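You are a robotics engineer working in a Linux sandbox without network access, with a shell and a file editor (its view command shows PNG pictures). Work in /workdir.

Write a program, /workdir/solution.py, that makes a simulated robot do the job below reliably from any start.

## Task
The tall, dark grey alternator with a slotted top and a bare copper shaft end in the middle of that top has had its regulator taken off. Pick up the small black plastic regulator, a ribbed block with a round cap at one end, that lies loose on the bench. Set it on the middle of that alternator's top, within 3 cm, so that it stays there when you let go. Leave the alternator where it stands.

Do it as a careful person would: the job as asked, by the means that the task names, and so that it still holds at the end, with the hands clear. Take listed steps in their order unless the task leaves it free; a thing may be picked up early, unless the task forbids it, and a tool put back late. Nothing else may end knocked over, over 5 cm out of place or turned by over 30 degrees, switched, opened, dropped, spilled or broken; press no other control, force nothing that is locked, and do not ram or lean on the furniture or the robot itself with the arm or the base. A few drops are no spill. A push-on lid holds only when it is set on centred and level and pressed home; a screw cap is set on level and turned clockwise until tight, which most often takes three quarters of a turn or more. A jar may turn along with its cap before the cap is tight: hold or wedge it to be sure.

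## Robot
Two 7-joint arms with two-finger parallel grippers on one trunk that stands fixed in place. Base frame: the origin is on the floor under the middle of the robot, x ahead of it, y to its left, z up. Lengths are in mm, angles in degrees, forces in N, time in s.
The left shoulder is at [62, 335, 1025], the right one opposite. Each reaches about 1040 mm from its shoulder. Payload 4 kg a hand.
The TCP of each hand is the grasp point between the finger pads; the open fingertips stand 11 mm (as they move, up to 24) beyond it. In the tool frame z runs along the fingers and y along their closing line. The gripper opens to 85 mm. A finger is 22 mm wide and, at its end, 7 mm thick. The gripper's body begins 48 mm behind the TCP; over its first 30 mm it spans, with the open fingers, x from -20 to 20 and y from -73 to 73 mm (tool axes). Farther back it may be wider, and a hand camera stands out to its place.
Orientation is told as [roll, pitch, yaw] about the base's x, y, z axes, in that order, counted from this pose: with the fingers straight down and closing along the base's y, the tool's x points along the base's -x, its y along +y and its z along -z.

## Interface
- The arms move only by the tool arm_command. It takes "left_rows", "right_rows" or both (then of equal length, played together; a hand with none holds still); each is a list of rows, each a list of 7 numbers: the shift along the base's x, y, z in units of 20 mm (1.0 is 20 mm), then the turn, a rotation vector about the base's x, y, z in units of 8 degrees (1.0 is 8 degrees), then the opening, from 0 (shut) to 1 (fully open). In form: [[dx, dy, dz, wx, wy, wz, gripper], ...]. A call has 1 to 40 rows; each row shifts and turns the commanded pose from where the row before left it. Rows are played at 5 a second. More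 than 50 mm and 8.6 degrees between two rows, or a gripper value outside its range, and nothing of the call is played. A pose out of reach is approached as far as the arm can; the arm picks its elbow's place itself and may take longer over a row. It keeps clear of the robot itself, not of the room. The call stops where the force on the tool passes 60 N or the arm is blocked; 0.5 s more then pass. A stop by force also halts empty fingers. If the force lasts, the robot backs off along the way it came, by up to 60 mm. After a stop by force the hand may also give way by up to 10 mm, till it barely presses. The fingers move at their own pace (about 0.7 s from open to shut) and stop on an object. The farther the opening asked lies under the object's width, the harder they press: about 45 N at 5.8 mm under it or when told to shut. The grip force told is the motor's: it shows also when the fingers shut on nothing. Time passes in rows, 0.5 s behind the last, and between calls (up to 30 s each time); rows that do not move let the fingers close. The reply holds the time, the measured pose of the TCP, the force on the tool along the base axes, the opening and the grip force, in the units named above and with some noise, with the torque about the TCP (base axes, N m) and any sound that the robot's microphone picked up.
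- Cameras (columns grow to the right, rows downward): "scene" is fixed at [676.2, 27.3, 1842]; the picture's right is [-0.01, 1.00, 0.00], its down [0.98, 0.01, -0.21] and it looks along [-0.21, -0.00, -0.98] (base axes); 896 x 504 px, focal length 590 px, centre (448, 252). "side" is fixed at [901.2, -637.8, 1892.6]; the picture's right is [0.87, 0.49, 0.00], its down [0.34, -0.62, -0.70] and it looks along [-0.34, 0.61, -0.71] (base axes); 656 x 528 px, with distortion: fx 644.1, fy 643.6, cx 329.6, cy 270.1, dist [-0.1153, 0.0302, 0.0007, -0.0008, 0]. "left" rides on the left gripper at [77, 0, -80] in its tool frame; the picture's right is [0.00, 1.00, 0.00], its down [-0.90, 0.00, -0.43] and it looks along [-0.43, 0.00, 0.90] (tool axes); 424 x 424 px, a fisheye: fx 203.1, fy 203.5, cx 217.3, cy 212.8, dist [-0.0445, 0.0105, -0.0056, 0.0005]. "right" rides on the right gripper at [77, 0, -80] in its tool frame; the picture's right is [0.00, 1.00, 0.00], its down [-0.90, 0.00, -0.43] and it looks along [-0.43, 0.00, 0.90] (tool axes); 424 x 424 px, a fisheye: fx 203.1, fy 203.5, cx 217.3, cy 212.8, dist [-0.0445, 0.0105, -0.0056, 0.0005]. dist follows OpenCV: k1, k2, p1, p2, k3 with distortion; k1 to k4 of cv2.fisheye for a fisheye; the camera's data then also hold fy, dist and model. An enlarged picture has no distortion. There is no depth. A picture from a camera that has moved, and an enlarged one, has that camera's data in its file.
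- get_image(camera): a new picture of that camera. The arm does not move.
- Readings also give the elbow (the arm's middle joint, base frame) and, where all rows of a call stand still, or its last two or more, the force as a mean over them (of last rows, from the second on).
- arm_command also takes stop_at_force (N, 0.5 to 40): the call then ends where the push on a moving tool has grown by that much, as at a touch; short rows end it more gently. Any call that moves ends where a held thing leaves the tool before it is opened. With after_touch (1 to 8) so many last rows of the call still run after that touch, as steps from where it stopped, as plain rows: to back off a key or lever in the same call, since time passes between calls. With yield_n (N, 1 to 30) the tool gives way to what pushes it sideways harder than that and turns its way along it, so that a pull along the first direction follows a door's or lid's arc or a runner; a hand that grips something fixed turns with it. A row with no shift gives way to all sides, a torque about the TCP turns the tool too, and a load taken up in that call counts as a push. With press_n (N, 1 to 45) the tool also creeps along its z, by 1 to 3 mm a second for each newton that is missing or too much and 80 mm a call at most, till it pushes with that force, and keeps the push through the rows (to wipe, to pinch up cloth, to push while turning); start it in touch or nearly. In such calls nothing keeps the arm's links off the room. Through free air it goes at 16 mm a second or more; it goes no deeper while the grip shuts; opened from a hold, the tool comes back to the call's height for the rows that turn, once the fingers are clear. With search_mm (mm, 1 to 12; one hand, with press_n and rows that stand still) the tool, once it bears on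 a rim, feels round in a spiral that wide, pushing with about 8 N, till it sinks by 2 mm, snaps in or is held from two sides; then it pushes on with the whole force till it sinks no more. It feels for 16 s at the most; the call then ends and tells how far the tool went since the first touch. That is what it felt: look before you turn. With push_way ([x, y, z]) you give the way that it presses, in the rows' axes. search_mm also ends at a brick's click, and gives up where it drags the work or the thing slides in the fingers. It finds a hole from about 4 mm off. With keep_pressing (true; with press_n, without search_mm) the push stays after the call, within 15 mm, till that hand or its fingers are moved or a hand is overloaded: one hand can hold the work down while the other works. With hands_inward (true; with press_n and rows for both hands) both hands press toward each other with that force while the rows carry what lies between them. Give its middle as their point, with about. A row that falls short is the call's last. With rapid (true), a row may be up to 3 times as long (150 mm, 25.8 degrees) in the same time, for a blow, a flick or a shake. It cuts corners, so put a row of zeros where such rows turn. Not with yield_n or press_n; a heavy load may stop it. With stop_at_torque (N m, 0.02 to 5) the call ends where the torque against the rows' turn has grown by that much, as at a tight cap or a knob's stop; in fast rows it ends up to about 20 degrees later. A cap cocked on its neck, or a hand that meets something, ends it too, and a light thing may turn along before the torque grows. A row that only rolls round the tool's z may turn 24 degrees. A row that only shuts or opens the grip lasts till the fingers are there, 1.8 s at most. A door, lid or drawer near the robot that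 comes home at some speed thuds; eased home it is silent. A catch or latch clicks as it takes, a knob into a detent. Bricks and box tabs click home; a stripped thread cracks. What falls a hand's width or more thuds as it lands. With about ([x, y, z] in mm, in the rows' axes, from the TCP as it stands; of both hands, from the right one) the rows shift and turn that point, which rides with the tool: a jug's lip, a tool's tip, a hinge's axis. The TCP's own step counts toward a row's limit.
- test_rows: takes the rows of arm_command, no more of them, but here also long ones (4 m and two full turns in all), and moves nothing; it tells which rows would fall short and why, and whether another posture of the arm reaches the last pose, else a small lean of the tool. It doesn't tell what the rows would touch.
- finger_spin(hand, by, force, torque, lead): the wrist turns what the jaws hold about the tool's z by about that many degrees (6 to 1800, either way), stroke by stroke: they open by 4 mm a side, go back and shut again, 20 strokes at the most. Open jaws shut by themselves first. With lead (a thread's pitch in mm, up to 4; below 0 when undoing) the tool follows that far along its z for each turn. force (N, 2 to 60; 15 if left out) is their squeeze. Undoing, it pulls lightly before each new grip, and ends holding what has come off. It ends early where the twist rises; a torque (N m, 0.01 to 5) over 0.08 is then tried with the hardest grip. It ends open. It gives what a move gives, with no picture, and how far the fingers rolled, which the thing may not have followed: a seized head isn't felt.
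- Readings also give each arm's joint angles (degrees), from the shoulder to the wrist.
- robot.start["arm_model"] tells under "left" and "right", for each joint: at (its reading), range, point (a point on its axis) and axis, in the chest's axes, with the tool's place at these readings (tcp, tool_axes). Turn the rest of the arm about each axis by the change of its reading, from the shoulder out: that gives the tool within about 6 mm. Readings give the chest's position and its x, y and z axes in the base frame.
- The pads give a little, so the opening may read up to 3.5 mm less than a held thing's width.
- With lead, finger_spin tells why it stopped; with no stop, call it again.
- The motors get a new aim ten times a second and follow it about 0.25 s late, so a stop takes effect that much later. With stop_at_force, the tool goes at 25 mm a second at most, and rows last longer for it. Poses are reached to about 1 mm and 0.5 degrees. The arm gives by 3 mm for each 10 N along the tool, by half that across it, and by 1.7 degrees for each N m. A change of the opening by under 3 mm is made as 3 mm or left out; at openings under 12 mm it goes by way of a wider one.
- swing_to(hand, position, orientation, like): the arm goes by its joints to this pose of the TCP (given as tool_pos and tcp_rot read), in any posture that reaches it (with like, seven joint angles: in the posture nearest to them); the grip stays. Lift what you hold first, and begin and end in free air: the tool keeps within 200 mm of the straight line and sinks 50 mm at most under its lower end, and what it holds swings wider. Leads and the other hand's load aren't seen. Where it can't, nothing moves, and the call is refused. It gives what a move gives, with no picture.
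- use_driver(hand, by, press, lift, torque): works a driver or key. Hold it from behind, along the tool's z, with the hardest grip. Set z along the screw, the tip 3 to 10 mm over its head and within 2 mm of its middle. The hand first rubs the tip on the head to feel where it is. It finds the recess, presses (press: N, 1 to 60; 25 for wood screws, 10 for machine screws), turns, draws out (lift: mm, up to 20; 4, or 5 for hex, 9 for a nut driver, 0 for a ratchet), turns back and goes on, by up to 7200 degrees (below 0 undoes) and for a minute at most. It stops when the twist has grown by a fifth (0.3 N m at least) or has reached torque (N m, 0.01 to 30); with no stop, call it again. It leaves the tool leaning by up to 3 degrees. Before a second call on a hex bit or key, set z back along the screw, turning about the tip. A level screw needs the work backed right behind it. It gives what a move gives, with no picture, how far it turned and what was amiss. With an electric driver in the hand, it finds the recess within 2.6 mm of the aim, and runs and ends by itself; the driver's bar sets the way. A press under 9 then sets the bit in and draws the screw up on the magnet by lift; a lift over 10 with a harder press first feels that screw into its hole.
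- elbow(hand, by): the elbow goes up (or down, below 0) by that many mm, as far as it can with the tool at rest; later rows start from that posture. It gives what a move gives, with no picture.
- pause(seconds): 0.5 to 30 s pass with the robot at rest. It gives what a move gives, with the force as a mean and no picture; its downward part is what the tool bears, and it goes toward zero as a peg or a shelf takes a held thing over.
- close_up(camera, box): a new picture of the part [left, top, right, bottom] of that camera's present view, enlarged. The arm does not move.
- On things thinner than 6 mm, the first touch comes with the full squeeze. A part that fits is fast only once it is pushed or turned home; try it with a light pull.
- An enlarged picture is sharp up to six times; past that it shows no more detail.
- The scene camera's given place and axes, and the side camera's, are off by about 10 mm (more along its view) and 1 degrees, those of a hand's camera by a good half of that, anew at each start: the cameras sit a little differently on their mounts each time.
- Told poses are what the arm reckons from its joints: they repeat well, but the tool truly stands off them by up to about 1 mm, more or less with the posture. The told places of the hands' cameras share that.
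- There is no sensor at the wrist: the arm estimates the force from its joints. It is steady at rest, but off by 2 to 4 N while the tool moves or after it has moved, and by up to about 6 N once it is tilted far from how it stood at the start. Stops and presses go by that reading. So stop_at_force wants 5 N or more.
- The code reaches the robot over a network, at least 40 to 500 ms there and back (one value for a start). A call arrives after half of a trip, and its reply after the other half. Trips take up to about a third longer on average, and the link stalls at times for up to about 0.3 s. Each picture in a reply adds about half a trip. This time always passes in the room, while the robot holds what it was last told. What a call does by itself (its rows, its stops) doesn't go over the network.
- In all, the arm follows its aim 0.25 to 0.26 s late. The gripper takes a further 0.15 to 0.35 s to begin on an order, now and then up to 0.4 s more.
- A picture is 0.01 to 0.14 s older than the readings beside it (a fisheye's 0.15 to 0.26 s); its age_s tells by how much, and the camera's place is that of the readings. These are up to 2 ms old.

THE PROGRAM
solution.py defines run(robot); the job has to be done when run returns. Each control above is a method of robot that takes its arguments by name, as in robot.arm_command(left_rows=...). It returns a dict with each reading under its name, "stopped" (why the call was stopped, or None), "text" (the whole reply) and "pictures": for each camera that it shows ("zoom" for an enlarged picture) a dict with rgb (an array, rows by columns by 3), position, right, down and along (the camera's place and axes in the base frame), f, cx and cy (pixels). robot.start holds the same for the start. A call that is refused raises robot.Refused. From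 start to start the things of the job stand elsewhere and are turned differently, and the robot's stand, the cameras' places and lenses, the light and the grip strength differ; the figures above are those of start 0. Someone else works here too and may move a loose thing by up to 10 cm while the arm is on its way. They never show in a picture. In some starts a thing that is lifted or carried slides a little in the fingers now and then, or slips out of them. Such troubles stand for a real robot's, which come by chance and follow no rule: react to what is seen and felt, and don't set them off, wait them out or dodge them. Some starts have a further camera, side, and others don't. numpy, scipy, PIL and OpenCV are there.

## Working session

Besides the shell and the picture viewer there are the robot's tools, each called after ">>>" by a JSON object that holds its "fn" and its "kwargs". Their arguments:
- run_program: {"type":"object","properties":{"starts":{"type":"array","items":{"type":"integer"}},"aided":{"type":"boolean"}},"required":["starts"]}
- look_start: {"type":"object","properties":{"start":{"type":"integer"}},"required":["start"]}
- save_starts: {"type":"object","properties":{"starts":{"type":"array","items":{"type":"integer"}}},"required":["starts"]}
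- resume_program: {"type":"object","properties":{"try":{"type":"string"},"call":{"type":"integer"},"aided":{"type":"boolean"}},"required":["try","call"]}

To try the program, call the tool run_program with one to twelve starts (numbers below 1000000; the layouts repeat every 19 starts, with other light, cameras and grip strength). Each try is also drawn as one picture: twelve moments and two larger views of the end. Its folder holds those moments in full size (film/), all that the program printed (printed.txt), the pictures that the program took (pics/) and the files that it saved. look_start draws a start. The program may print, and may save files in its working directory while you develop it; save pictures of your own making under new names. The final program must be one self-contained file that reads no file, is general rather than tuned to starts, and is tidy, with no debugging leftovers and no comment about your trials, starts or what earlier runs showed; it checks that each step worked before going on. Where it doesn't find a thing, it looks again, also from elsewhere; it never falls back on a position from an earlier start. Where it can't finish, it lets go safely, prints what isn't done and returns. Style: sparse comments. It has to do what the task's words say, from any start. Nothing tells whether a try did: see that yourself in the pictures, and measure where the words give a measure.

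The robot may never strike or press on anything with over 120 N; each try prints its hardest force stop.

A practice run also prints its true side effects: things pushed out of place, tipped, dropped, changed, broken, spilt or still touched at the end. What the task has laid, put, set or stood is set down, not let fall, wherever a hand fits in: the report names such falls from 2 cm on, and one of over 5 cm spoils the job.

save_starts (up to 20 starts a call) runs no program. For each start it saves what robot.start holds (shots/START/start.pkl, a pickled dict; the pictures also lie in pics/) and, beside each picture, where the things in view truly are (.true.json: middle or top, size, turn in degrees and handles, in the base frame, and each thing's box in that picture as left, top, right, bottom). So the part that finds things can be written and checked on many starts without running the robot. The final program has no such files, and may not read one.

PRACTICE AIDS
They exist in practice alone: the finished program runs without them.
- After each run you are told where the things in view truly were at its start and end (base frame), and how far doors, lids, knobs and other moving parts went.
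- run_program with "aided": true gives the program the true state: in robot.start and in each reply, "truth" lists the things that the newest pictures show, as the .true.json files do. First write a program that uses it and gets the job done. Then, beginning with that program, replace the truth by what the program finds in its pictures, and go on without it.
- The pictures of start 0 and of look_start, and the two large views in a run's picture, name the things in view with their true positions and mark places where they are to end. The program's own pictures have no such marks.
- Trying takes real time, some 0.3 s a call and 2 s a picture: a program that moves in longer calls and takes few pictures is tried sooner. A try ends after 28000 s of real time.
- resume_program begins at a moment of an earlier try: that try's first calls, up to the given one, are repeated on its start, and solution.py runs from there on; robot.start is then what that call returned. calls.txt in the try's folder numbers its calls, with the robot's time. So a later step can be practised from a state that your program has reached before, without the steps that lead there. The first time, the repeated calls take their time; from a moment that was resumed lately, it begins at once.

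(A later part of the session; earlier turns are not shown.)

>>> {"fn": "run_program", "kwargs": {"starts": [0,14,18,8], "aided": true}}

```text
start 0: the program ran to its end; ended at 38 s after 37 calls; force stops 0; side effects: none; picture: runs/008_start0/film.png
truly, at the start (base frame, mm): spare regulator middle [724.0, 144.0, 894.0], turned 9.0 degrees; dirty alternator middle [675.0, -8.0, 956.0], turned -78.0 degrees; black test probe middle [619.0, 39.0, 885.0], turned -26.0 degrees; red test probe middle [584.0, 101.0, 885.0], turned -22.0 degrees; hand impact driver middle [659.0, -264.0, 895.0], turned -75.0 degrees
truly, at the end (base frame, mm): spare regulator middle [724.0, 144.0, 894.0], turned 9.0 degrees; dirty alternator middle [675.0, -8.0, 956.0], turned -78.0 degrees; wrench socket middle [787.0, 213.0, 1070.0], turned to 0.0 degrees (shut 0.0, open 360.0); cordless impact wrench middle [820.0, 93.0, 1013.0], turned 105.0 degrees; multimeter dial middle [703.0, 262.0, 915.0], turned to 0.0 degrees (shut -100.0, open 100.0); red spray button middle [777.0, 434.0, 1079.0], slid to -0.0 (shut 0.0, open 2.0); yellow hold button middle [728.0, 284.0, 912.0], slid to -0.0 (shut 0.0, open 2.0); digital multimeter middle [712.0, 263.0, 901.0], turned -86.0 degrees; red test probe middle [584.0, 101.0, 885.0], turned -22.0 degrees; battery release button middle [811.0, 124.0, 914.0], slid to -0.0 (shut 0.0, open 2.0); black test probe middle [619.0, 39.0, 885.0], turned -26.0 degrees; flat bit middle [652.0, 346.0, 890.0], turned -114.0 degrees; flat bit middle [651.0, 357.0, 890.0], turned -117.0 degrees; cross bit middle [613.0, 360.0, 890.0], turned -103.0 degrees; red tool tin middle [621.0, 362.0, 892.0], turned -19.0 degrees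; cross bit middle [613.0, 374.0, 890.0], turned -105.0 degrees
truly, parts that move: wrench trigger slides from 0 (shut) to 7 (open) mm: -0 at the start, -0 to -0 on the way, -0 at the end; wrench socket turns from 0 (shut) to 360 (open) degrees: 0 at the start, 0 to 0 on the way, 0 at the end; multimeter dial turns from -100 (shut) to 100 (open) degrees: 0 at the start, 0 to 0 on the way, 0 at the end; yellow hold button slides from 0 (shut) to 2 (open) mm: -0 at the start, -0 to -0 on the way, -0 at the end; red spray button slides from 0 (shut) to 2 (open) mm: -0 at the start, -0 to -0 on the way, -0 at the end; battery release button slides from 0 (shut) to 2 (open) mm: -0 at the start, -0 to -0 on the way, -0 at the end; wrench direction switch slides from -3 (shut) to 3 (open) mm: -3 at the start, -3 to -3 on the way, -3 at the end
['left hand out of reach, approached as far as the arm can: row 10 (row 10: joint 4 at its end (1 is at the shoulder); short by 9.0 mm and 0.0 degrees)']

start 14: the program ran to its end; ended at 32 s after 37 calls; force stops 0; side effects: none; picture: runs/008_start14/film.png
truly, at the start (base frame, mm): spare regulator middle [879.0, 138.0, 894.0], turned 180.0 degrees; dirty alternator middle [725.0, -108.0, 956.0], turned -78.0 degrees; red test probe middle [634.0, 1.0, 885.0], turned -22.0 degrees; black test probe middle [669.0, -61.0, 885.0], turned -26.0 degrees
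truly, at the end (base frame, mm): spare regulator middle [879.0, 138.0, 894.0], turned 180.0 degrees; dirty alternator middle [725.0, -108.0, 956.0], turned -78.0 degrees; wrench socket middle [837.0, 113.0, 1070.0], turned to 0.0 degrees (shut 0.0, open 360.0); red spray button middle [827.0, 334.0, 1079.0], slid to -0.0 (shut 0.0, open 2.0); multimeter dial middle [753.0, 162.0, 915.0], turned to 0.0 degrees (shut -100.0, open 100.0); cross bit middle [663.0, 260.0, 890.0], turned -103.0 degrees; yellow hold button middle [778.0, 184.0, 912.0], slid to -0.0 (shut 0.0, open 2.0); red tool tin middle [671.0, 262.0, 892.0], turned -19.0 degrees; flat bit middle [702.0, 246.0, 890.0], turned -114.0 degrees; cross bit middle [663.0, 274.0, 890.0], turned -105.0 degrees; flat bit middle [701.0, 257.0, 890.0], turned -117.0 degrees; digital multimeter middle [762.0, 163.0, 901.0], turned -86.0 degrees; red tin lid middle [691.0, 319.0, 892.0], turned to 180.0 degrees (shut 0.0, open 180.0); penetrating oil can middle [847.0, 323.0, 974.0], turned -111.0 degrees; cordless impact wrench middle [869.0, -7.0, 1013.0], turned 105.0 degrees; red test probe middle [634.0, 1.0, 885.0], turned -22.0 degrees
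truly, parts that move: wrench socket turns from 0 (shut) to 360 (open) degrees: 0 at the start, 0 to 0 on the way, 0 at the end; multimeter dial turns from -100 (shut) to 100 (open) degrees: 0 at the start, 0 to 0 on the way, 0 at the end; battery release button slides from 0 (shut) to 2 (open) mm: -0 at the start, -0 to -0 on the way, -0 at the end; yellow hold button slides from 0 (shut) to 2 (open) mm: -0 at the start, -0 to -0 on the way, -0 at the end; wrench trigger slides from 0 (shut) to 7 (open) mm: -0 at the start, -0 to -0 on the way, -0 at the end; red spray button slides from 0 (shut) to 2 (open) mm: -0 at the start, -0 to -0 on the way, -0 at the end; red tin lid turns from 0 (shut) to 180 (open) degrees: 180 at the start, 180 to 180 on the way, 180 at the end; wrench direction switch slides from -3 (shut) to 3 (open) mm: -3 at the start, -3 to -3 on the way, -3 at the end
['left hand out of reach, approached as far as the arm can: row 9 (row 9: joint 4 at its end (1 is at the shoulder); short by 9.0 mm and 0.0 degrees)']

start 18: the program ran to its end; ended at 34 s after 37 calls; force stops 0; side effects: none; picture: runs/008_start18/film.png
truly, at the start (base frame, mm): spare regulator middle [766.0, 129.0, 894.0], turned 89.0 degrees; dirty alternator middle [625.0, -58.0, 956.0], turned -78.0 degrees; red test probe middle [534.0, 51.0, 885.0], turned -22.0 degrees; red test lead middle [501.0, 85.0, 831.0]; cross bit middle [563.0, 310.0, 890.0], turned -103.0 degrees; black test probe middle [569.0, -11.0, 885.0], turned -26.0 degrees; wrench socket middle [737.0, 163.0, 1070.0], turned to 0.0 degrees (shut 0.0, open 360.0); cross bit middle [563.0, 324.0, 890.0], turned -105.0 degrees; red tool tin middle [571.0, 312.0, 892.0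], turned -19.0 degrees; multimeter dial middle [653.0, 212.0, 915.0], turned to 0.0 degrees (shut -100.0, open 100.0); flat bit middle [602.0, 296.0, 890.0], turned -114.0 degrees; black test lead middle [501.0, 54.0, 806.0]; flat bit middle [601.0, 307.0, 890.0], turned -117.0 degrees; digital multimeter middle [662.0, 213.0, 901.0], turned -86.0 degrees; red tin lid middle [591.0, 369.0, 892.0], turned to 180.0 degrees (shut 0.0, open 180.0); hand impact driver middle [609.0, -314.0, 895.0], turned -75.0 degrees
truly, at the end (base frame, mm): spare regulator middle [766.0, 129.0, 894.0], turned 89.0 degrees; dirty alternator middle [625.0, -58.0, 956.0], turned -78.0 degrees; wrench socket middle [737.0, 163.0, 1070.0], turned to 0.0 degrees (shut 0.0, open 360.0); red spray button middle [727.0, 384.0, 1079.0], slid to -0.0 (shut 0.0, open 2.0); cordless impact wrench middle [769.0, 43.0, 1013.0], turned 105.0 degrees; multimeter dial middle [653.0, 212.0, 915.0], turned to 0.0 degrees (shut -100.0, open 100.0); yellow hold button middle [678.0, 234.0, 912.0], slid to -0.0 (shut 0.0, open 2.0); digital multimeter middle [662.0, 213.0, 901.0], turned -86.0 degrees; penetrating oil can middle [747.0, 373.0, 974.0], turned -111.0 degrees; flat bit middle [602.0, 296.0, 890.0], turned -114.0 degrees; battery release button middle [761.0, 74.0, 914.0], slid to -0.0 (shut 0.0, open 2.0); flat bit middle [601.0, 307.0, 890.0], turned -117.0 degrees; cross bit middle [563.0, 310.0, 890.0], turned -103.0 degrees; red tool tin middle [571.0, 312.0, 892.0], turned -19.0 degrees; cross bit middle [563.0, 324.0, 890.0], turned -105.0 degrees; red test probe middle [534.0, 51.0, 885.0], turned -22.0 degrees
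truly, parts that move: wrench socket turns from 0 (shut) to 360 (open) degrees: 0 at the start, 0 to 0 on the way, 0 at the end; multimeter dial turns from -100 (shut) to 100 (open) degrees: 0 at the start, 0 to 0 on the way, 0 at the end; red tin lid turns from 0 (shut) to 180 (open) degrees: 180 at the start, 180 to 180 on the way, 180 at the end; wrench trigger slides from 0 (shut) to 7 (open) mm: -0 at the start, -0 to -0 on the way, -0 at the end; battery release button slides from 0 (shut) to 2 (open) mm: -0 at the start, -0 to -0 on the way, -0 at the end; yellow hold button slides from 0 (shut) to 2 (open) mm: -0 at the start, -0 to -0 on the way, -0 at the end; red spray button slides from 0 (shut) to 2 (open) mm: -0 at the start, -0 to -0 on the way, -0 at the end
['left hand out of reach, approached as far as the arm can: row 9 (row 9: joint 4 at its end (1 is at the shoulder); short by 7.0 mm and 0.0 degrees)']

start 8: the program ran to its end; ended at 48 s after 37 calls; force stops 0; side effects: none; picture: runs/008_start8/film.png
truly, at the start (base frame, mm): spare regulator middle [661.0, 76.0, 894.0], turned -86.0 degrees; dirty alternator middle [625.0, -108.0, 956.0], turned -78.0 degrees; red test probe middle [534.0, 1.0, 885.0], turned -22.0 degrees; cross bit middle [563.0, 260.0, 890.0], turned -103.0 degrees; cross bit middle [563.0, 274.0, 890.0], turned -105.0 degrees; red tool tin middle [571.0, 263.0, 892.0], turned -19.0 degrees; red test lead middle [501.0, 35.0, 831.0]; wrench socket middle [737.0, 113.0, 1070.0], turned to 0.0 degrees (shut 0.0, open 360.0); flat bit middle [602.0, 246.0, 890.0], turned -113.0 degrees; multimeter dial middle [653.0, 162.0, 915.0], turned to 0.0 degrees (shut -100.0, open 100.0); flat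 bit middle [601.0, 257.0, 890.0], turned -117.0 degrees; black test probe middle [569.0, -61.0, 885.0], turned -26.0 degrees; red tin lid middle [591.0, 319.0, 892.0], turned to 180.0 degrees (shut 0.0, open 180.0); black test lead middle [501.0, 4.0, 806.0]; digital multimeter middle [662.0, 163.0, 901.0], turned -86.0 degrees; yellow hold button middle [678.0, 184.0, 912.0], slid to -0.0 (shut 0.0, open 2.0)
truly, at the end (base frame, mm): spare regulator middle [661.0, 76.0, 894.0], turned -86.0 degrees; dirty alternator middle [625.0, -108.0, 956.0], turned -78.0 degrees; wrench socket middle [737.0, 113.0, 1070.0], turned to 0.0 degrees (shut 0.0, open 360.0); red spray button middle [727.0, 334.0, 1079.0], slid to -0.0 (shut 0.0, open 2.0); cordless impact wrench middle [769.0, -7.0, 1013.0], turned 105.0 degrees; multimeter dial middle [653.0, 162.0, 915.0], turned to 0.0 degrees (shut -100.0, open 100.0); penetrating oil can middle [746.0, 323.0, 974.0], turned -111.0 degrees; yellow hold button middle [678.0, 184.0, 912.0], slid to -0.0 (shut 0.0, open 2.0); digital multimeter middle [662.0, 163.0, 901.0], turned -86.0 degrees; flat bit middle [602.0, 246.0, 890.0], turned -113.0 degrees; flat bit middle [601.0, 257.0, 890.0], turned -117.0 degrees; cross bit middle [563.0, 260.0, 890.0], turned -103.0 degrees; red tool tin middle [571.0, 263.0, 892.0], turned -19.0 degrees; cross bit middle [563.0, 274.0, 890.0], turned -105.0 degrees; red tin lid middle [591.0, 319.0, 892.0], turned to 180.0 degrees (shut 0.0, open 180.0); battery release button middle [761.0, 24.0, 914.0], slid to -0.0 (shut 0.0, open 2.0)
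truly, parts that move: wrench socket turns from 0 (shut) to 360 (open) degrees: 0 at the start, 0 to 0 on the way, 0 at the end; multimeter dial turns from -100 (shut) to 100 (open) degrees: 0 at the start, 0 to 0 on the way, 0 at the end; red tin lid turns from 0 (shut) to 180 (open) degrees: 180 at the start, 180 to 180 on the way, 180 at the end; yellow hold button slides from 0 (shut) to 2 (open) mm: -0 at the start, -0 to -0 on the way, -0 at the end; wrench trigger slides from 0 (shut) to 7 (open) mm: -0 at the start, -0 to -0 on the way, -0 at the end; battery release button slides from 0 (shut) to 2 (open) mm: -0 at the start, -0 to -0 on the way, -0 at the end; red spray button slides from 0 (shut) to 2 (open) mm: -0 at the start, -0 to -0 on the way, -0 at the end
['left hand out of reach, approached as far as the arm can: row 9 (row 9: joint 4 at its end (1 is at the shoulder); short by 7.0 mm and 0.0 degrees)']
```

```bash
cd /workdir; python3 -c "
import pickle,numpy as np,cv2
o=pickle.load(open('runs/008_start14/survey.pkl','rb'))['views']
print(o[0]['keys'])
for v in o: print(v['p'],v['q'],{k:np.round(v['zoom'][k],2) for k in ('f','cx','cy','along')},v['raw']['along'], np.round(v['R'].T@(v['raw']['position']-v['p']),1))
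ims=[v['zoom']['rgb'][:424,:424] for v in o]
ims=[cv2.resize(i,(424,424)) for i in ims]
cv2.imwrite('pics/a.png',np.vstack([np.hstack(ims[i:i+4]) for i in (0,4,8)])[...,::-1])"
```

```text
['stopped', 'text', 'taken', 'truth', 'pictures']
[ 616.   -44.2 1218.3] [40.2, 48.9, -1.3, 2.1, 16.0, 107.9, 151.6] {'f': np.float64(164.7), 'cx': np.float64(70.6), 'cy': np.float64(353.1), 'along': array([ 0.77, -0.06, -0.64])} [ 0.7657 -0.0635 -0.64  ] [ 76.1  -0.2 -79.2]
[ 607.5   78.3 1214.5] [38.1, 23.1, 3.2, 55.4, 22.2, 78.0, 135.0] {'f': np.float64(98.8), 'cx': np.float64(211.8), 'cy': np.float64(211.8), 'along': array([ 0.84,  0.15, -0.52])} [ 0.8416  0.1454 -0.5202] [ 76.4  -0.6 -79.2]
[ 619.5  160.3 1221.4] [19.6, 27.1, -1.6, 41.8, 7.5, 92.3, 160.5] {'f': np.float64(159.6), 'cx': np.float64(342.0), 'cy': np.float64(342.0), 'along': array([ 0.71, -0.  , -0.7 ])} [ 0.7122 -0.0011 -0.702 ] [ 76.5  -0.4 -79.4]
[ 634.1  232.5 1214.7] [-21.1, 18.9, -44.1, 66.9, 15.7, 66.1, 175.3] {'f': np.float64(169.5), 'cx': np.float64(363.2), 'cy': np.float64(363.2), 'along': array([ 0.82, -0.22, -0.52])} [ 0.8235 -0.2207 -0.5228] [ 76.8   0.2 -79.2]
[ 669.3  126.  1233.8] [16.8, 36.2, -23.0, 27.4, 26.7, 95.3, 94.9] {'f': np.float64(98.8), 'cx': np.float64(211.8), 'cy': np.float64(211.8), 'along': array([ 0.58,  0.37, -0.73])} [ 0.5792  0.3706 -0.7261] [ 76.8  -0.5 -78.8]
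[ 645.8   33.7 1212.2] [21.8, 36.0, -22.6, 31.9, 20.9, 89.6, 66.6] {'f': np.float64(252.3), 'cx': np.float64(150.3), 'cy': np.float64(224.4), 'along': array([ 0.44,  0.3 , -0.85])} [ 0.439   0.2996 -0.847 ] [ 76.7  -0.1 -79.2]
[ 578.7  209.1 1229.2] [8.9, 25.8, -13.3, 40.9, 10.0, 101.7, 22.9] {'f': np.float64(98.8), 'cx': np.float64(211.8), 'cy': np.float64(211.8), 'along': array([-0.12,  0.27, -0.95])} [-0.1232  0.2738 -0.9539] [ 78.   -0.2 -79.5]
[ 630.8  -26.6 1213.1] [27.0, 30.2, -12.8, 44.3, 10.0, 74.3, -6.2] {'f': np.float64(142.2), 'cx': np.float64(304.8), 'cy': np.float64(118.9), 'along': array([ 0.1 , -0.05, -0.99])} [ 0.0954 -0.0544 -0.994 ] [ 77.2  -0.1 -79.2]
[ 664.8   68.5 1211.7] [19.9, 29.1, -10.1, 45.4, 8.8, 75.9, -7.0] {'f': np.float64(263.6), 'cx': np.float64(249.7), 'cy': np.float64(198.4), 'along': array([ 0.08, -0.02, -1.  ])} [ 0.0781 -0.0232 -0.9967] [ 77.7  -0.4 -79.2]
[ 683.6  161.  1213.1] [18.1, 27.9, -3.2, 46.6, 11.8, 77.5, -20.4] {'f': np.float64(228.5), 'cx': np.float64(109.5), 'cy': np.float64(184.0), 'along': array([ 0.08,  0.  , -1.  ])} [ 0.0763  0.001  -0.9971] [ 77.1  -0.1 -78.5]
[ 694.   225.6 1214. ] [19.5, 32.4, 6.6, 37.6, 12.0, 86.9, -52.9] {'f': np.float64(158.5), 'cx': np.float64(83.8), 'cy': np.float64(83.8), 'along': array([ 0.11, -0.11, -0.99])} [ 0.1123 -0.1134 -0.9872] [ 76.8   0.4 -79.2]
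[ 624.5  184.2 1220.9] [20.6, 26.2, 6.5, 43.4, 2.7, 91.2, -94.8] {'f': np.float64(272.6), 'cx': np.float64(194.9), 'cy': np.float64(203.7), 'along': array([ 0.24, -0.42, -0.88])} [ 0.2408 -0.4175 -0.8762] [ 77.1   0.8 -79.1]
```

View /workdir/pics/a.png

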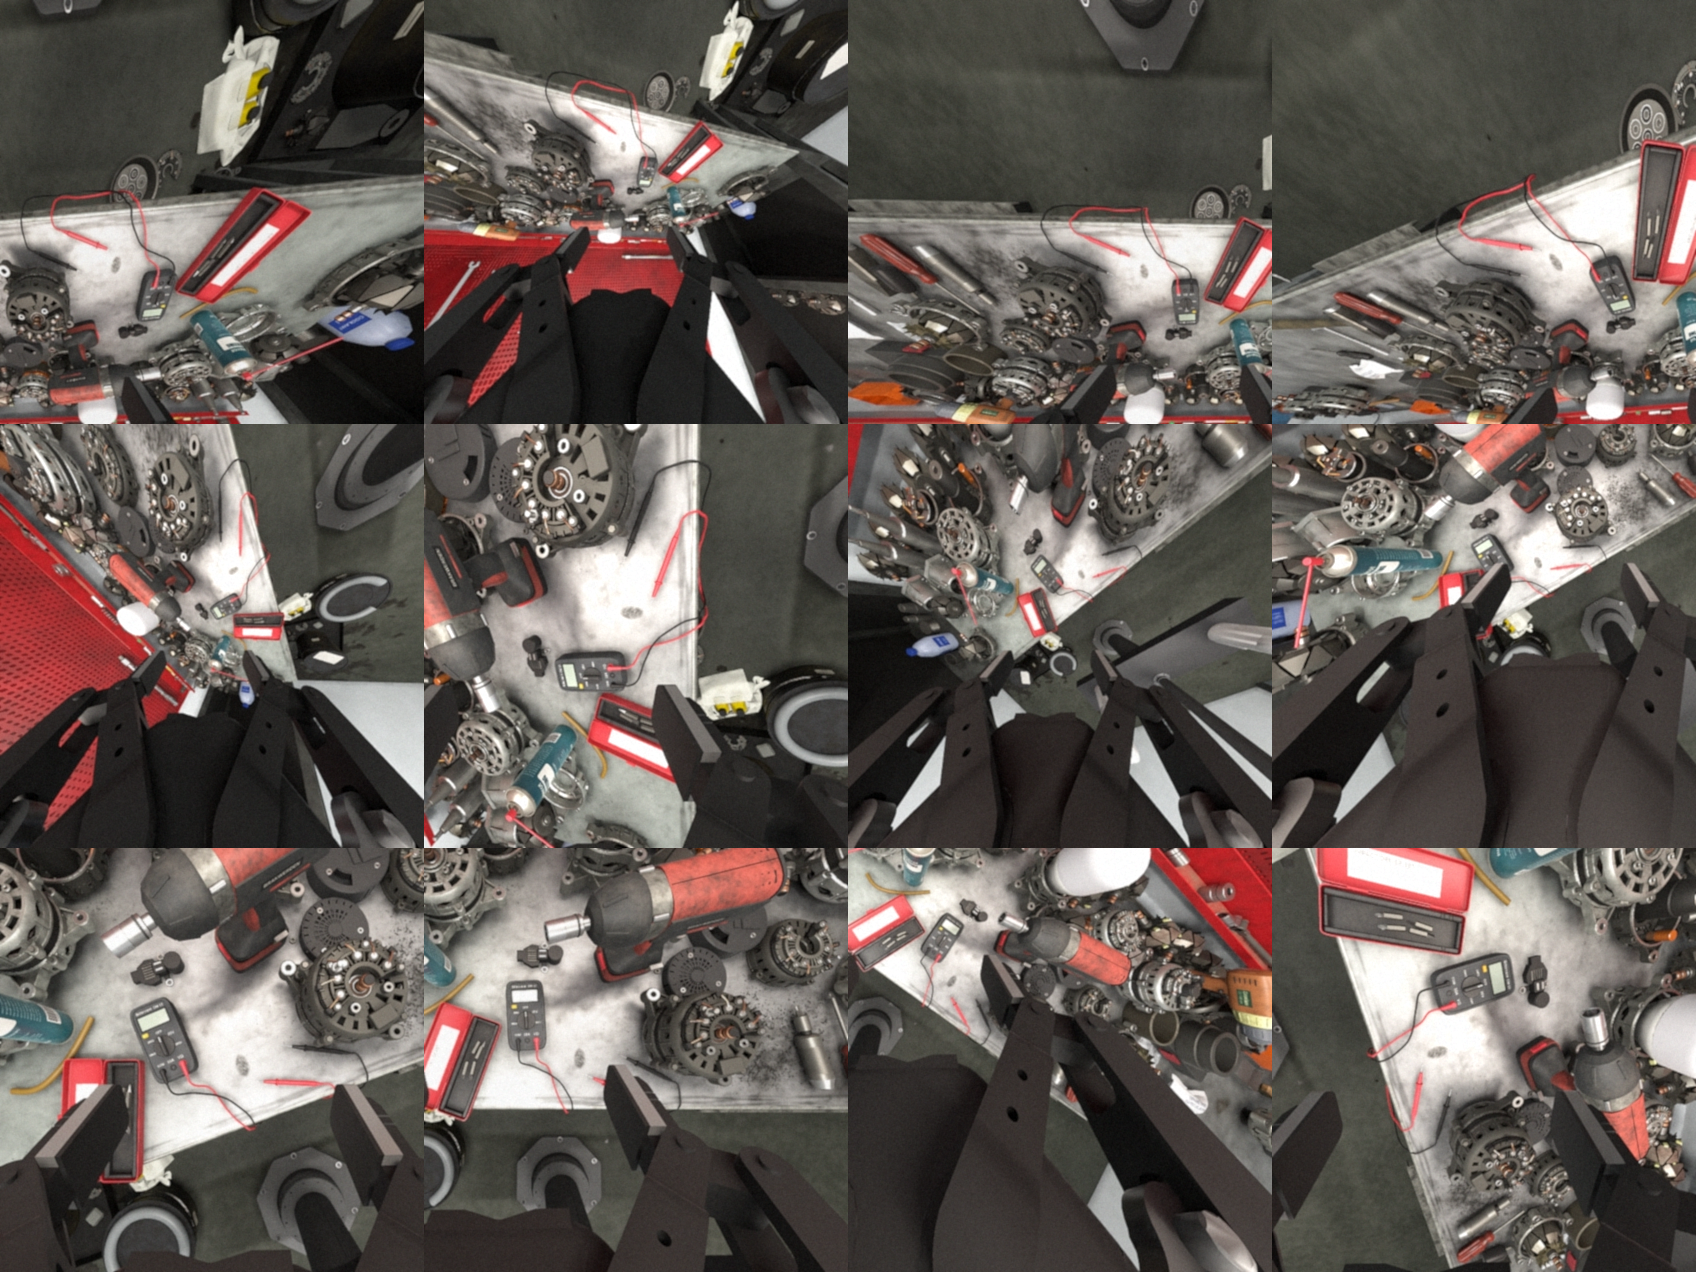

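```bash
cd /workdir; cat > dev/vis.py <<'EOF'
import itertools
import cv2, numpy as np
from scipy import ndimage
from scipy.optimize import least_squares
from scipy.spatial.transform import Rotation as Rot

def unit(v):
    return v / np.linalg.norm(v, axis=-1, keepdims=True)

class View:
    def __init__(self, pic):
        self.rgb = pic['rgb']
        self.told_pos = np.array(pic['position'], float)
        self.told_axes = Rot.from_matrix(np.column_stack([pic['right'], pic['down'], pic['along']])).as_matrix()
        self.pos, self.axes = self.told_pos, self.told_axes
        self.f = np.array([pic['f'], pic.get('fy', pic['f'])], float)
        self.c = np.array([pic['cx'], pic['cy']], float)
        self.model = pic.get('model'); self.dist = np.array(pic.get('dist', [0]*5), float)
        self.grey = cv2.cvtColor(self.rgb, cv2.COLOR_RGB2GRAY).astype('f4')
    def correct(self, m):
        self.pos = self.told_pos + self.told_axes @ m[:3]
        self.axes = self.told_axes @ Rot.from_rotvec(m[3:], degrees=True).as_matrix()
    def pixels(self, d):
        x, y, z = d[..., 0], d[..., 1], d[..., 2]
        if self.model == 'fisheye':
            r = np.hypot(x, y) + 1e-9
            t = np.arctan2(r, z); t2 = t*t; k = self.dist
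            s = t*(1+t2*(k[0]+t2*(k[1]+t2*(k[2]+t2*k[3]))))/r
            s = np.where(t < 1.3, s, 1e3/r)
        else:
            s = 1/np.maximum(z, 1e-3)
        return np.stack([x*s, y*s], -1)*self.f + self.c
    def project(self, P):
        return self.pixels((P-self.pos) @ self.axes)
    def rays(self, uv):
        xy = (np.asarray(uv, float)-self.c)/self.f
        if self.model != 'fisheye':
            return unit(np.concatenate([xy, np.ones_like(xy[..., :1])], -1))
        rd = np.linalg.norm(xy, axis=-1, keepdims=True)+1e-9
        t = rd.copy(); k = self.dist
        for _ in range(6):
            t2 = np.minimum(t*t, 1.8)
            t = rd/(1+t2*(k[0]+t2*(k[1]+t2*(k[2]+t2*k[3]))))
        return np.concatenate([xy/rd*np.sin(t), np.cos(t)], -1)
EOF
cat > dev/cal.py <<'EOF'
import sys,pickle,time; sys.path.insert(0,'dev')
from vis import *
def self_mask(views):
    h,w=views[0].grey.shape
    g=np.stack([cv2.GaussianBlur(v.grey,(0,0),1.0) for v in views])
    return g
def features(v, mask):
    big=cv2.resize((255*(v.grey/255)**0.7).astype('u1'),None,fx=2,fy=2,interpolation=cv2.INTER_CUBIC)
    kp,de=cv2.SIFT_create(3000,contrastThreshold=0.015,enable_precise_upscale=True).detectAndCompute(big,cv2.resize(mask,None,fx=2,fy=2))
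    uv=(np.array([k.pt for k in kp])+0.5)/2-0.5
    de=np.sqrt(de/de.sum(1,keepdims=True))
    return v.rays(uv),de
def calibrate(views,mask,off=0):
    F=[features(v,mask) for v in views]
    I,J,A,B=[],[],[],[]
    for i,j in itertools.combinations(range(len(views)),2):
        a=F[i][0]@views[i].told_axes.T; b=F[j][0]@views[j].told_axes.T
        t=unit(views[j].told_pos-views[i].told_pos)
        sim=F[i][1]@F[j][1].T
        best=sim.argmax(1); rows=np.arange(len(a))
        top=sim[rows,best]; mutual=sim.argmax(0)[best]==rows
        sim[rows,best]=-1; second=sim.max(1)
        n=np.cross(t,a); e=np.abs((unit(n)*b[best]).sum(1))
        ok=mutual&((1-top)<0.6*(1-second))&(e<0.06)&((a*b[best]).sum(1)<0.998)
        I+=[i]*ok.sum();J+=[j]*ok.sum();A.append(F[i][0][ok]);B.append(F[j][0][best[ok]])
    I,J,A,B=np.array(I),np.array(J),np.vstack(A),np.vstack(B)
    N=len(views)
    P=np.array([v.told_pos for v in views]);X=np.array([v.told_axes for v in views])
    def poses(x):
        m=x[:6]+x[6:].reshape(-1,6) if len(x)>6 else np.tile(x,(N,1))
        return P+np.einsum('nij,nj->ni',X,m[:,:3]),X@Rot.from_rotvec(m[:,3:],degrees=True).as_matrix()
    def epi(x):
        p,R=poses(x)
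        a=np.einsum('nij,nj->ni',R[I],A);b=np.einsum('nij,nj->ni',R[J],B);t=unit(p[J]-p[I])
        na,nb=np.cross(t,a),np.cross(t,b)
        return 203*(na*b).sum(1)/np.sqrt((na**2).sum(1)+(nb**2).sum(1))
    x=np.zeros(6)
    for s in (2,0.5):
        x=least_squares(lambda x:np.r_[epi(x),x[:3]/20,x[3:]/2],x,loss='cauchy',f_scale=s).x
    e=epi(x); ok=np.abs(e)<1.0
    print(len(e),ok.sum(),'mount',np.round(x,2),'mad',np.median(np.abs(e)))
    I,J,A,B=I[ok],J[ok],A[ok],B[ok]
    y=np.r_[x,np.zeros(6*N)]
    w=np.tile([1/.4]*3+[1/.06]*3,N)
    def res(y):
        e=epi(y)/0.3
        return np.r_[np.sign(e)*np.sqrt(np.log1p(e*e)),y[6:]*w,y[:3]/6,y[3:6]/.7]
    y=least_squares(res,y).x
    print('  mount',np.round(y[:6],2),'mad',np.median(np.abs(epi(y))),'pose sd',np.round(y[6:].reshape(-1,6).std(0),2))
    for v,d in zip(views,y[6:].reshape(-1,6)): v.correct(y[:6]+d)
    p,R=poses(y)
    a=np.einsum('nij,nj->ni',R[I],A);b=np.einsum('nij,nj->ni',R[J],B);t=p[J]-p[I]
    n=np.cross(a,b); s=(np.cross(t,b)*n).sum(1)/(n*n).sum(1)
    pts=p[I]+a*s[:,None]
    z=pts[(np.linalg.norm(n,axis=1)>0.25)&(np.abs(pts[:,2]-880)<6),2]
    h,ed=np.histogram(z,np.arange(874,886,1.)); print('  bench',h)
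    return y[:6]
if __name__=='__main__':
  for s in (0,8,14,18):
    o=pickle.load(open(f'runs/008_start{s}/survey.pkl','rb'))['views']
    views=[View(v['raw']) for v in o]
    h,w=views[0].grey.shape
    yy,xx=np.mgrid[:h,:w]
    mask=((np.hypot(xx-212,yy-212)<205)&((yy<250)|((yy<340)&(abs(xx-217)<45)))).astype('u1')*255
    t=time.time(); calibrate(views,mask); print(time.time()-t)
    pickle.dump([(v.pos,v.axes) for v in views],open(f'dev/poses{s}.pkl','wb'))
    if s==0: cv2.imwrite('pics/a.png',np.hstack([np.max([v.grey for v in views],0),np.std([v.grey for v in views],0)*4,views[8].grey]))
EOF
python3 dev/cal.py
```

```text
7554 6986 mount [-0.74 -4.94 -7.75  0.01 -0.13 -0.2 ] mad 0.1983768842776658
  mount [-0.77 -4.92 -7.53  0.03 -0.12 -0.25] mad 0.14462961926860643 pose sd [0.18 0.21 0.29 0.03 0.05 0.04]
  bench [  6   5  12  18  41  64 168 369 256  95  57]
5.723517656326294
6238 5686 mount [ 0.52 -0.01  0.3  -0.11  0.21  0.22] mad 0.21546480923350902
  mount [ 0.58  0.2  -0.46 -0.12  0.21  0.22] mad 0.1718383047524438 pose sd [0.14 0.12 0.15 0.03 0.02 0.02]
  bench [ 9 11 11 18 32 51 91 97 56 41 54]
6.046781539916992
6538 5860 mount [ 7.08  7.44  5.41 -0.45  1.07 -0.3 ] mad 0.28372909440633337
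  mount [ 7.16  7.58  5.38 -0.37  1.08 -0.33] mad 0.17327171649004847 pose sd [0.33 0.27 0.31 0.05 0.05 0.06]
  bench [10 21 21 23 36 51 71 93 70 50 52]
7.775105953216553
5624 4905 mount [0.73 2.31 4.74 0.31 0.02 0.42] mad 0.33319209683683715
  mount [0.82 2.45 3.87 0.35 0.03 0.35] mad 0.16334499385020823 pose sd [0.25 0.37 0.36 0.06 0.09 0.09]
  bench [10  9  5 19 45 69 72 49 37 35 35]
6.539812088012695[ WARN:0@6.168] global loadsave.cpp:1063 imwrite_ Unsupported depth image for selected encoder is fallbacked to CV_8U.
```

```bash
cd /workdir; cat >> dev/vis.py <<'EOF'

def tip_reach(width):
    return -33 + np.sqrt(57.5**2 - (width/2 - 5.7)**2)

def prism(outline, x0, x1, step=4.0):
    """Points on the skin of a convex (y, z) outline drawn out along x."""
    outline = np.array(outline, float)
    rim = np.vstack([np.linspace(a, b, int(np.linalg.norm(b-a)/step)+1, endpoint=False)
                     for a, b in zip(outline, np.roll(outline, -1, 0))])
    mid = outline.mean(0)
    face = np.vstack([mid + (rim[::2]-mid)*s for s in (0.25, 0.5, 0.75)])
    xs = np.linspace(x0, x1, int((x1-x0)/step)+2)
    return np.vstack([np.c_[np.full(len(rim), x), rim] for x in xs] + [np.c_[np.full(len(face), x), face] for x in (x0, x1)])

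def box(x0, x1, half_y, z0, z1, step):
    return prism([(-half_y, z0), (half_y, z0), (half_y, z1), (-half_y, z1)], x0, x1, step)

def finger_parts(width):
    h, t = width/2, tip_reach(width)
    parts = []
    for side in (1, -1):
        for outline, x in (([(h, t), (h+8, t), (h+9, t-38), (h, t-38)], 11),
                           ([(h, t-34), (h+12, t-32), (h+31, t-46), (h+31, t-56), (h, t-50)], 14),
                           ([(h+31, t-48), (69, -72), (69, -92), (10, -84), (h, t-46)], 20)):
            parts.append(prism(outline, -x, x)*[1, side, 1])
    return parts + [box(-20, 20, 38, -105, -47, 6), box(-38, 38, 30, -130, -98, 6)]

def clear_mask(view, width):
    h, w = view.grey.shape
    yy, xx = np.mgrid[:h, :w]
    mask = np.ones((h, w), 'u1')
    if view.model == 'fisheye':
        mask[np.hypot(xx-w/2, yy-h/2) > w/2-8] = 0
    for part in finger_parts(width):
        d = (part - CAMERA_AT) @ CAMERA_AXES - view.mount[:3]
        d = d @ Rot.from_rotvec(view.mount[3:], degrees=True).as_matrix()
        d = d[d[:, 2] > 0.3*np.linalg.norm(d, axis=1)]
        if len(d) > 2:
            cv2.fillConvexPoly(mask, cv2.convexHull(view.pixels(d).astype('i4')), 0)
    return cv2.erode(mask, np.ones((7, 7), 'u1'))
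CAMERA_AT = np.array([77.0, 0, -80])
CAMERA_AXES = Rot.from_matrix(np.array([[0, 1, 0], [-0.9, 0, -0.43], [-0.43, 0, 0.9]]).T).as_matrix()

def blur(a, n=7):
    return cv2.blur(a, (n, n))

def depth_map(ref, others, heights):
    h, w = ref.grey.shape
    vv, uu = np.mgrid[1.5:h:4, 1.5:w:4]
    coarse = (ref.rays(np.dstack([uu, vv])) @ ref.axes.T).astype('f4')
    coarse /= -np.minimum(coarse[..., 2:], -0.15)
    a = ref.tex
    ma = blur(a); va = blur(a*a)-ma*ma + NOISE
    scores = []
    for z in heights:
        P = ref.pos + coarse*(ref.pos[2]-z)
        ncc = []
        for o in others:
            uv = cv2.resize(o.project(P).astype('f4'), (w, h))
            b = cv2.remap(o.tex, uv, None, cv2.INTER_LINEAR)
            seen = cv2.remap(o.mask, uv, None, cv2.INTER_NEAREST)
            mb = blur(b)
            ncc.append(blur((blur(a*b)-ma*mb)/np.sqrt(va*(np.abs(blur(b*b)-mb*mb)+NOISE))*seen, 3))
        top = [np.zeros((h, w), 'f4')]*3
        for n in ncc:
            for k in range(3):
                top[k], n = np.maximum(top[k], n), np.minimum(top[k], n)
        scores.append(sum(top)/3)
    scores = np.array(scores)
    k = np.clip(scores.argmax(0), 1, len(heights)-2)
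    lo, mid, hi = (np.take_along_axis(scores, (k+d)[None], 0)[0] for d in (-1, 0, 1))
    z = heights[k] + (heights[1]-heights[0])*np.clip((hi-lo)/(2*np.maximum(2*mid-hi-lo, 1e-4)), -.5, .5)
    vv, uu = np.mgrid[:h, :w]
    rays = ref.rays(np.dstack([uu, vv])) @ ref.axes.T
    good = (mid > 0.5) & (ref.mask > 0) & (rays[..., 2] < -0.3)
    return np.where(good, (z-ref.pos[2])/np.minimum(rays[..., 2], -0.15), np.nan).astype('f4'), rays.astype('f4')
NOISE = 0.02**2
def texture(view):
    g = np.log(cv2.GaussianBlur(view.grey, (0, 0), 0.7)+25)
    return g - cv2.GaussianBlur(g, (0, 0), 4)
def lookup(img, uv, outside=np.nan):
    h, w = img.shape[:2]
    u, v = np.round(uv[..., 0]).astype(int), np.round(uv[..., 1]).astype(int)
    ok = (u >= 0) & (u < w) & (v >= 0) & (v < h)
    return np.where(ok, img[np.clip(v, 0, h-1), np.clip(u, 0, w-1)], outside)
EOF
cat > dev/st.py <<'EOF'
import sys,pickle,time; sys.path.insert(0,'dev')
from vis import *
s=int(sys.argv[1])
o=pickle.load(open(f'runs/008_start{s}/survey.pkl','rb'))['views']
views=[View(v['raw']) for v in o]
for v,(p,X) in zip(views,pickle.load(open(f'dev/poses{s}.pkl','rb'))):
    v.pos,v.axes=p,X
    v.mount=np.r_[v.told_axes.T@(p-v.told_pos),Rot.from_matrix(v.told_axes.T@X).as_rotvec(degrees=True)]
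    v.mask=clear_mask(v,85); v.tex=texture(v)
t=time.time()
H=np.arange(868,1160,4.)
for v in views:
    others=sorted([o for o in views if o is not v],key=lambda o:np.linalg.norm(o.pos-v.pos))[:6]
    v.depth,v.dirs=depth_map(v,others,H)
print(time.time()-t)
for v in views:
    P=v.pos+v.dirs*np.nan_to_num(v.depth)[...,None]
    n=sum(np.abs(lookup(o.depth,o.project(P))-np.linalg.norm(P-o.pos,axis=-1))<5 for o in views if o is not v)
    v.sure=np.where((n>=3)&np.isfinite(v.depth),v.depth,np.nan); v.P=P
pickle.dump(views,open(f'dev/views{s}.pkl','wb'))
def col(z): 
    c=cv2.applyColorMap(np.clip(np.nan_to_num(z-870)/270*255,0,255).astype('u1'),cv2.COLORMAP_TURBO); c[np.isnan(z)]=0; return c
ids=(1,4,9,11)
rows=[np.hstack([(views[i].rgb[...,::-1]*(0.5+0.5*views[i].mask[...,None])+(1-views[i].mask[...,None])*np.array([0,60,0])).astype('u1') for i in ids]),
np.hstack([col(np.where(np.isnan(views[i].depth),np.nan,views[i].P[...,2])) for i in ids]),np.hstack([col(np.where(np.isnan(views[i].sure),np.nan,views[i].P[...,2])) for i in ids])]
cv2.imwrite('pics/a.png',np.vstack(rows))
EOF
python3 dev/st.py 14
```

```text
30.565277576446533
```

View /workdir/pics/a.png

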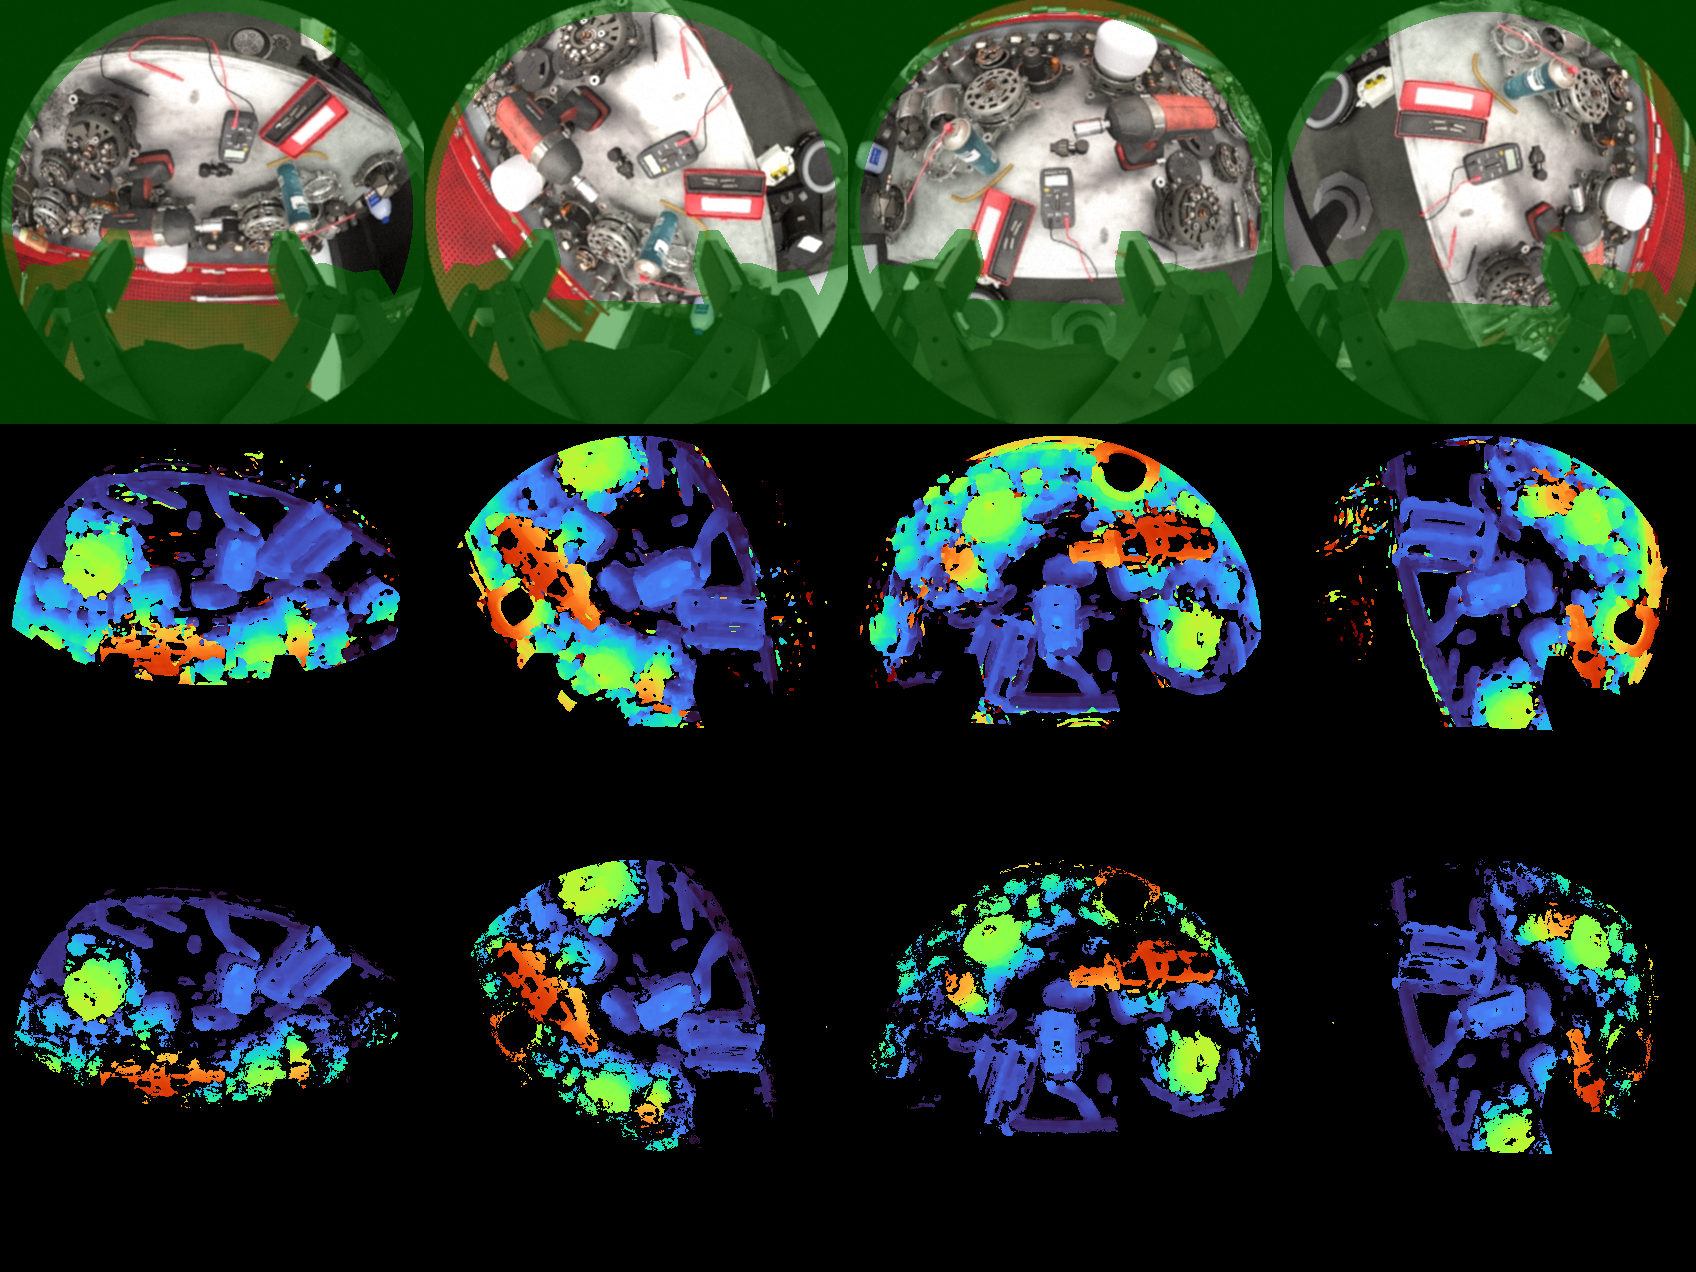

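```bash
cd /workdir; cat > dev/fu.py <<'EOF'
import sys,pickle,time; sys.path.insert(0,'dev')
from vis import *
s=int(sys.argv[1])
views=pickle.load(open(f'dev/views{s}.pkl','rb'))
tr={t['name']:t for v in pickle.load(open(f'runs/008_start{s}/survey.pkl','rb'))['views'] for t in v['truth']}
alt=np.array(tr['dirty alternator']['centre'])
z=np.concatenate([v.P[...,2][np.isfinite(v.sure)] for v in views])
h,e=np.histogram(z,np.arange(868,900,1.));print(h)
bench=880.5
pts=[]
for v in views:
    g=cv2.GaussianBlur(v.grey,(0,0),0.7)
    level=np.percentile(g[(v.mask>0)&(v.dirs[...,2]<-0.7)],85)
    lg=np.log(g+25)
    edge=np.hypot(cv2.Sobel(lg,-1,1,0),cv2.Sobel(lg,-1,0,1))/8
    v.plain=(g>0.55*level)&(edge<0.06)&(v.mask>0)&(v.dirs[...,2]<-0.3)
    v.far=np.where(v.plain,(bench-v.pos[2])/np.minimum(v.dirs[...,2],-.3),v.sure).astype('f4')
    pts.append(v.P[np.isfinite(v.sure)&~v.plain])
pts=np.vstack(pts);print(len(pts))
t=time.time()
VOX=4.;lo=np.array([400,-350,bench+5]);shape=np.array([170,215,70])
idx=np.floor((pts-lo)/VOX).astype(int);idx=idx[((idx>=0)&(idx<shape)).all(1)]
hits=np.zeros(shape,'i4');np.add.at(hits,tuple(idx.T),1)
near=ndimage.uniform_filter(hits.astype('f4'),3)*27
solid=(hits>0)&(near>=10)
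cand=np.maximum.accumulate(ndimage.binary_closing(solid,np.ones((7,7,1)))[:,:,::-1]|solid[:,:,::-1],2)[:,:,::-1]
I=np.argwhere(cand);P=lo+(I+.5)*VOX
free=sum((lookup(v.far,v.project(P))>np.linalg.norm(P-v.pos,axis=1)+10).astype(int) for v in views)
occ=np.zeros(shape,bool)
occ[tuple(I.T)]=free<np.where(solid[tuple(I.T)],2+np.minimum(hits[tuple(I.T)],3),2)
lab,n=ndimage.label(occ,np.ones((3,3,3)));sz=np.bincount(lab.ravel());occ&=sz[lab]>=12
print(time.time()-t)
def col(z): 
    c=cv2.applyColorMap(np.clip(z/70*255,0,255).astype('u1'),cv2.COLORMAP_TURBO); c[z<=0]=0; return c
S=4
def show(m,marks):
    im=cv2.resize(col(m),None,fx=S,fy=S,interpolation=0)
    for a,b,r in marks: cv2.circle(im,(int(b/VOX*S),int(a/VOX*S)),int(r/VOX*S),(255,255,255),1)
    return im
zz=np.arange(1,71)
c=lambda n:np.array(tr[n]['centre'])-lo
mk=[(*c('dirty alternator')[:2],68),(*c('wrench socket')[:2],12),(*c('spare regulator')[:2],5)]
top=show((occ*zz).max(2),mk); low=show((occ*zz)[:,:,:25].max(2),mk)
sl=[]
for y in (60,120,160,190,221):
    j=int((alt[1]+y-lo[1])/VOX); m=(occ[:,j-1:j+2].any(1)*zz).T[::-1]
    xr=alt[0]+112+(221-y)*0.268-lo[0]
    sl.append(show(m,[(280-(1070-lo[2]),xr,12),(280-(1070-lo[2]),xr,32)]))
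W=top.shape[1]*2
pad=lambda im:np.pad(im,((0,0),(0,W-im.shape[1]),(0,0)))
sl=[x[:,100:100+W//3] for x in sl]
cv2.imwrite('pics/a.png',np.vstack([np.hstack([top,low]),pad(np.hstack(sl[:3])),pad(np.hstack(sl[3:]))]))
EOF
python3 dev/fu.py 14
```

```text
[    0  1428  3388   865  1015  1189  1588  2436  4110  5595  6750  8897
 12033 11544  9737  8900  8256  7016  6692  6533  6336  5917  5828  5647
  5295  4597  4023  3677  3373  2998  3050]
259032
0.38175296783447266
```

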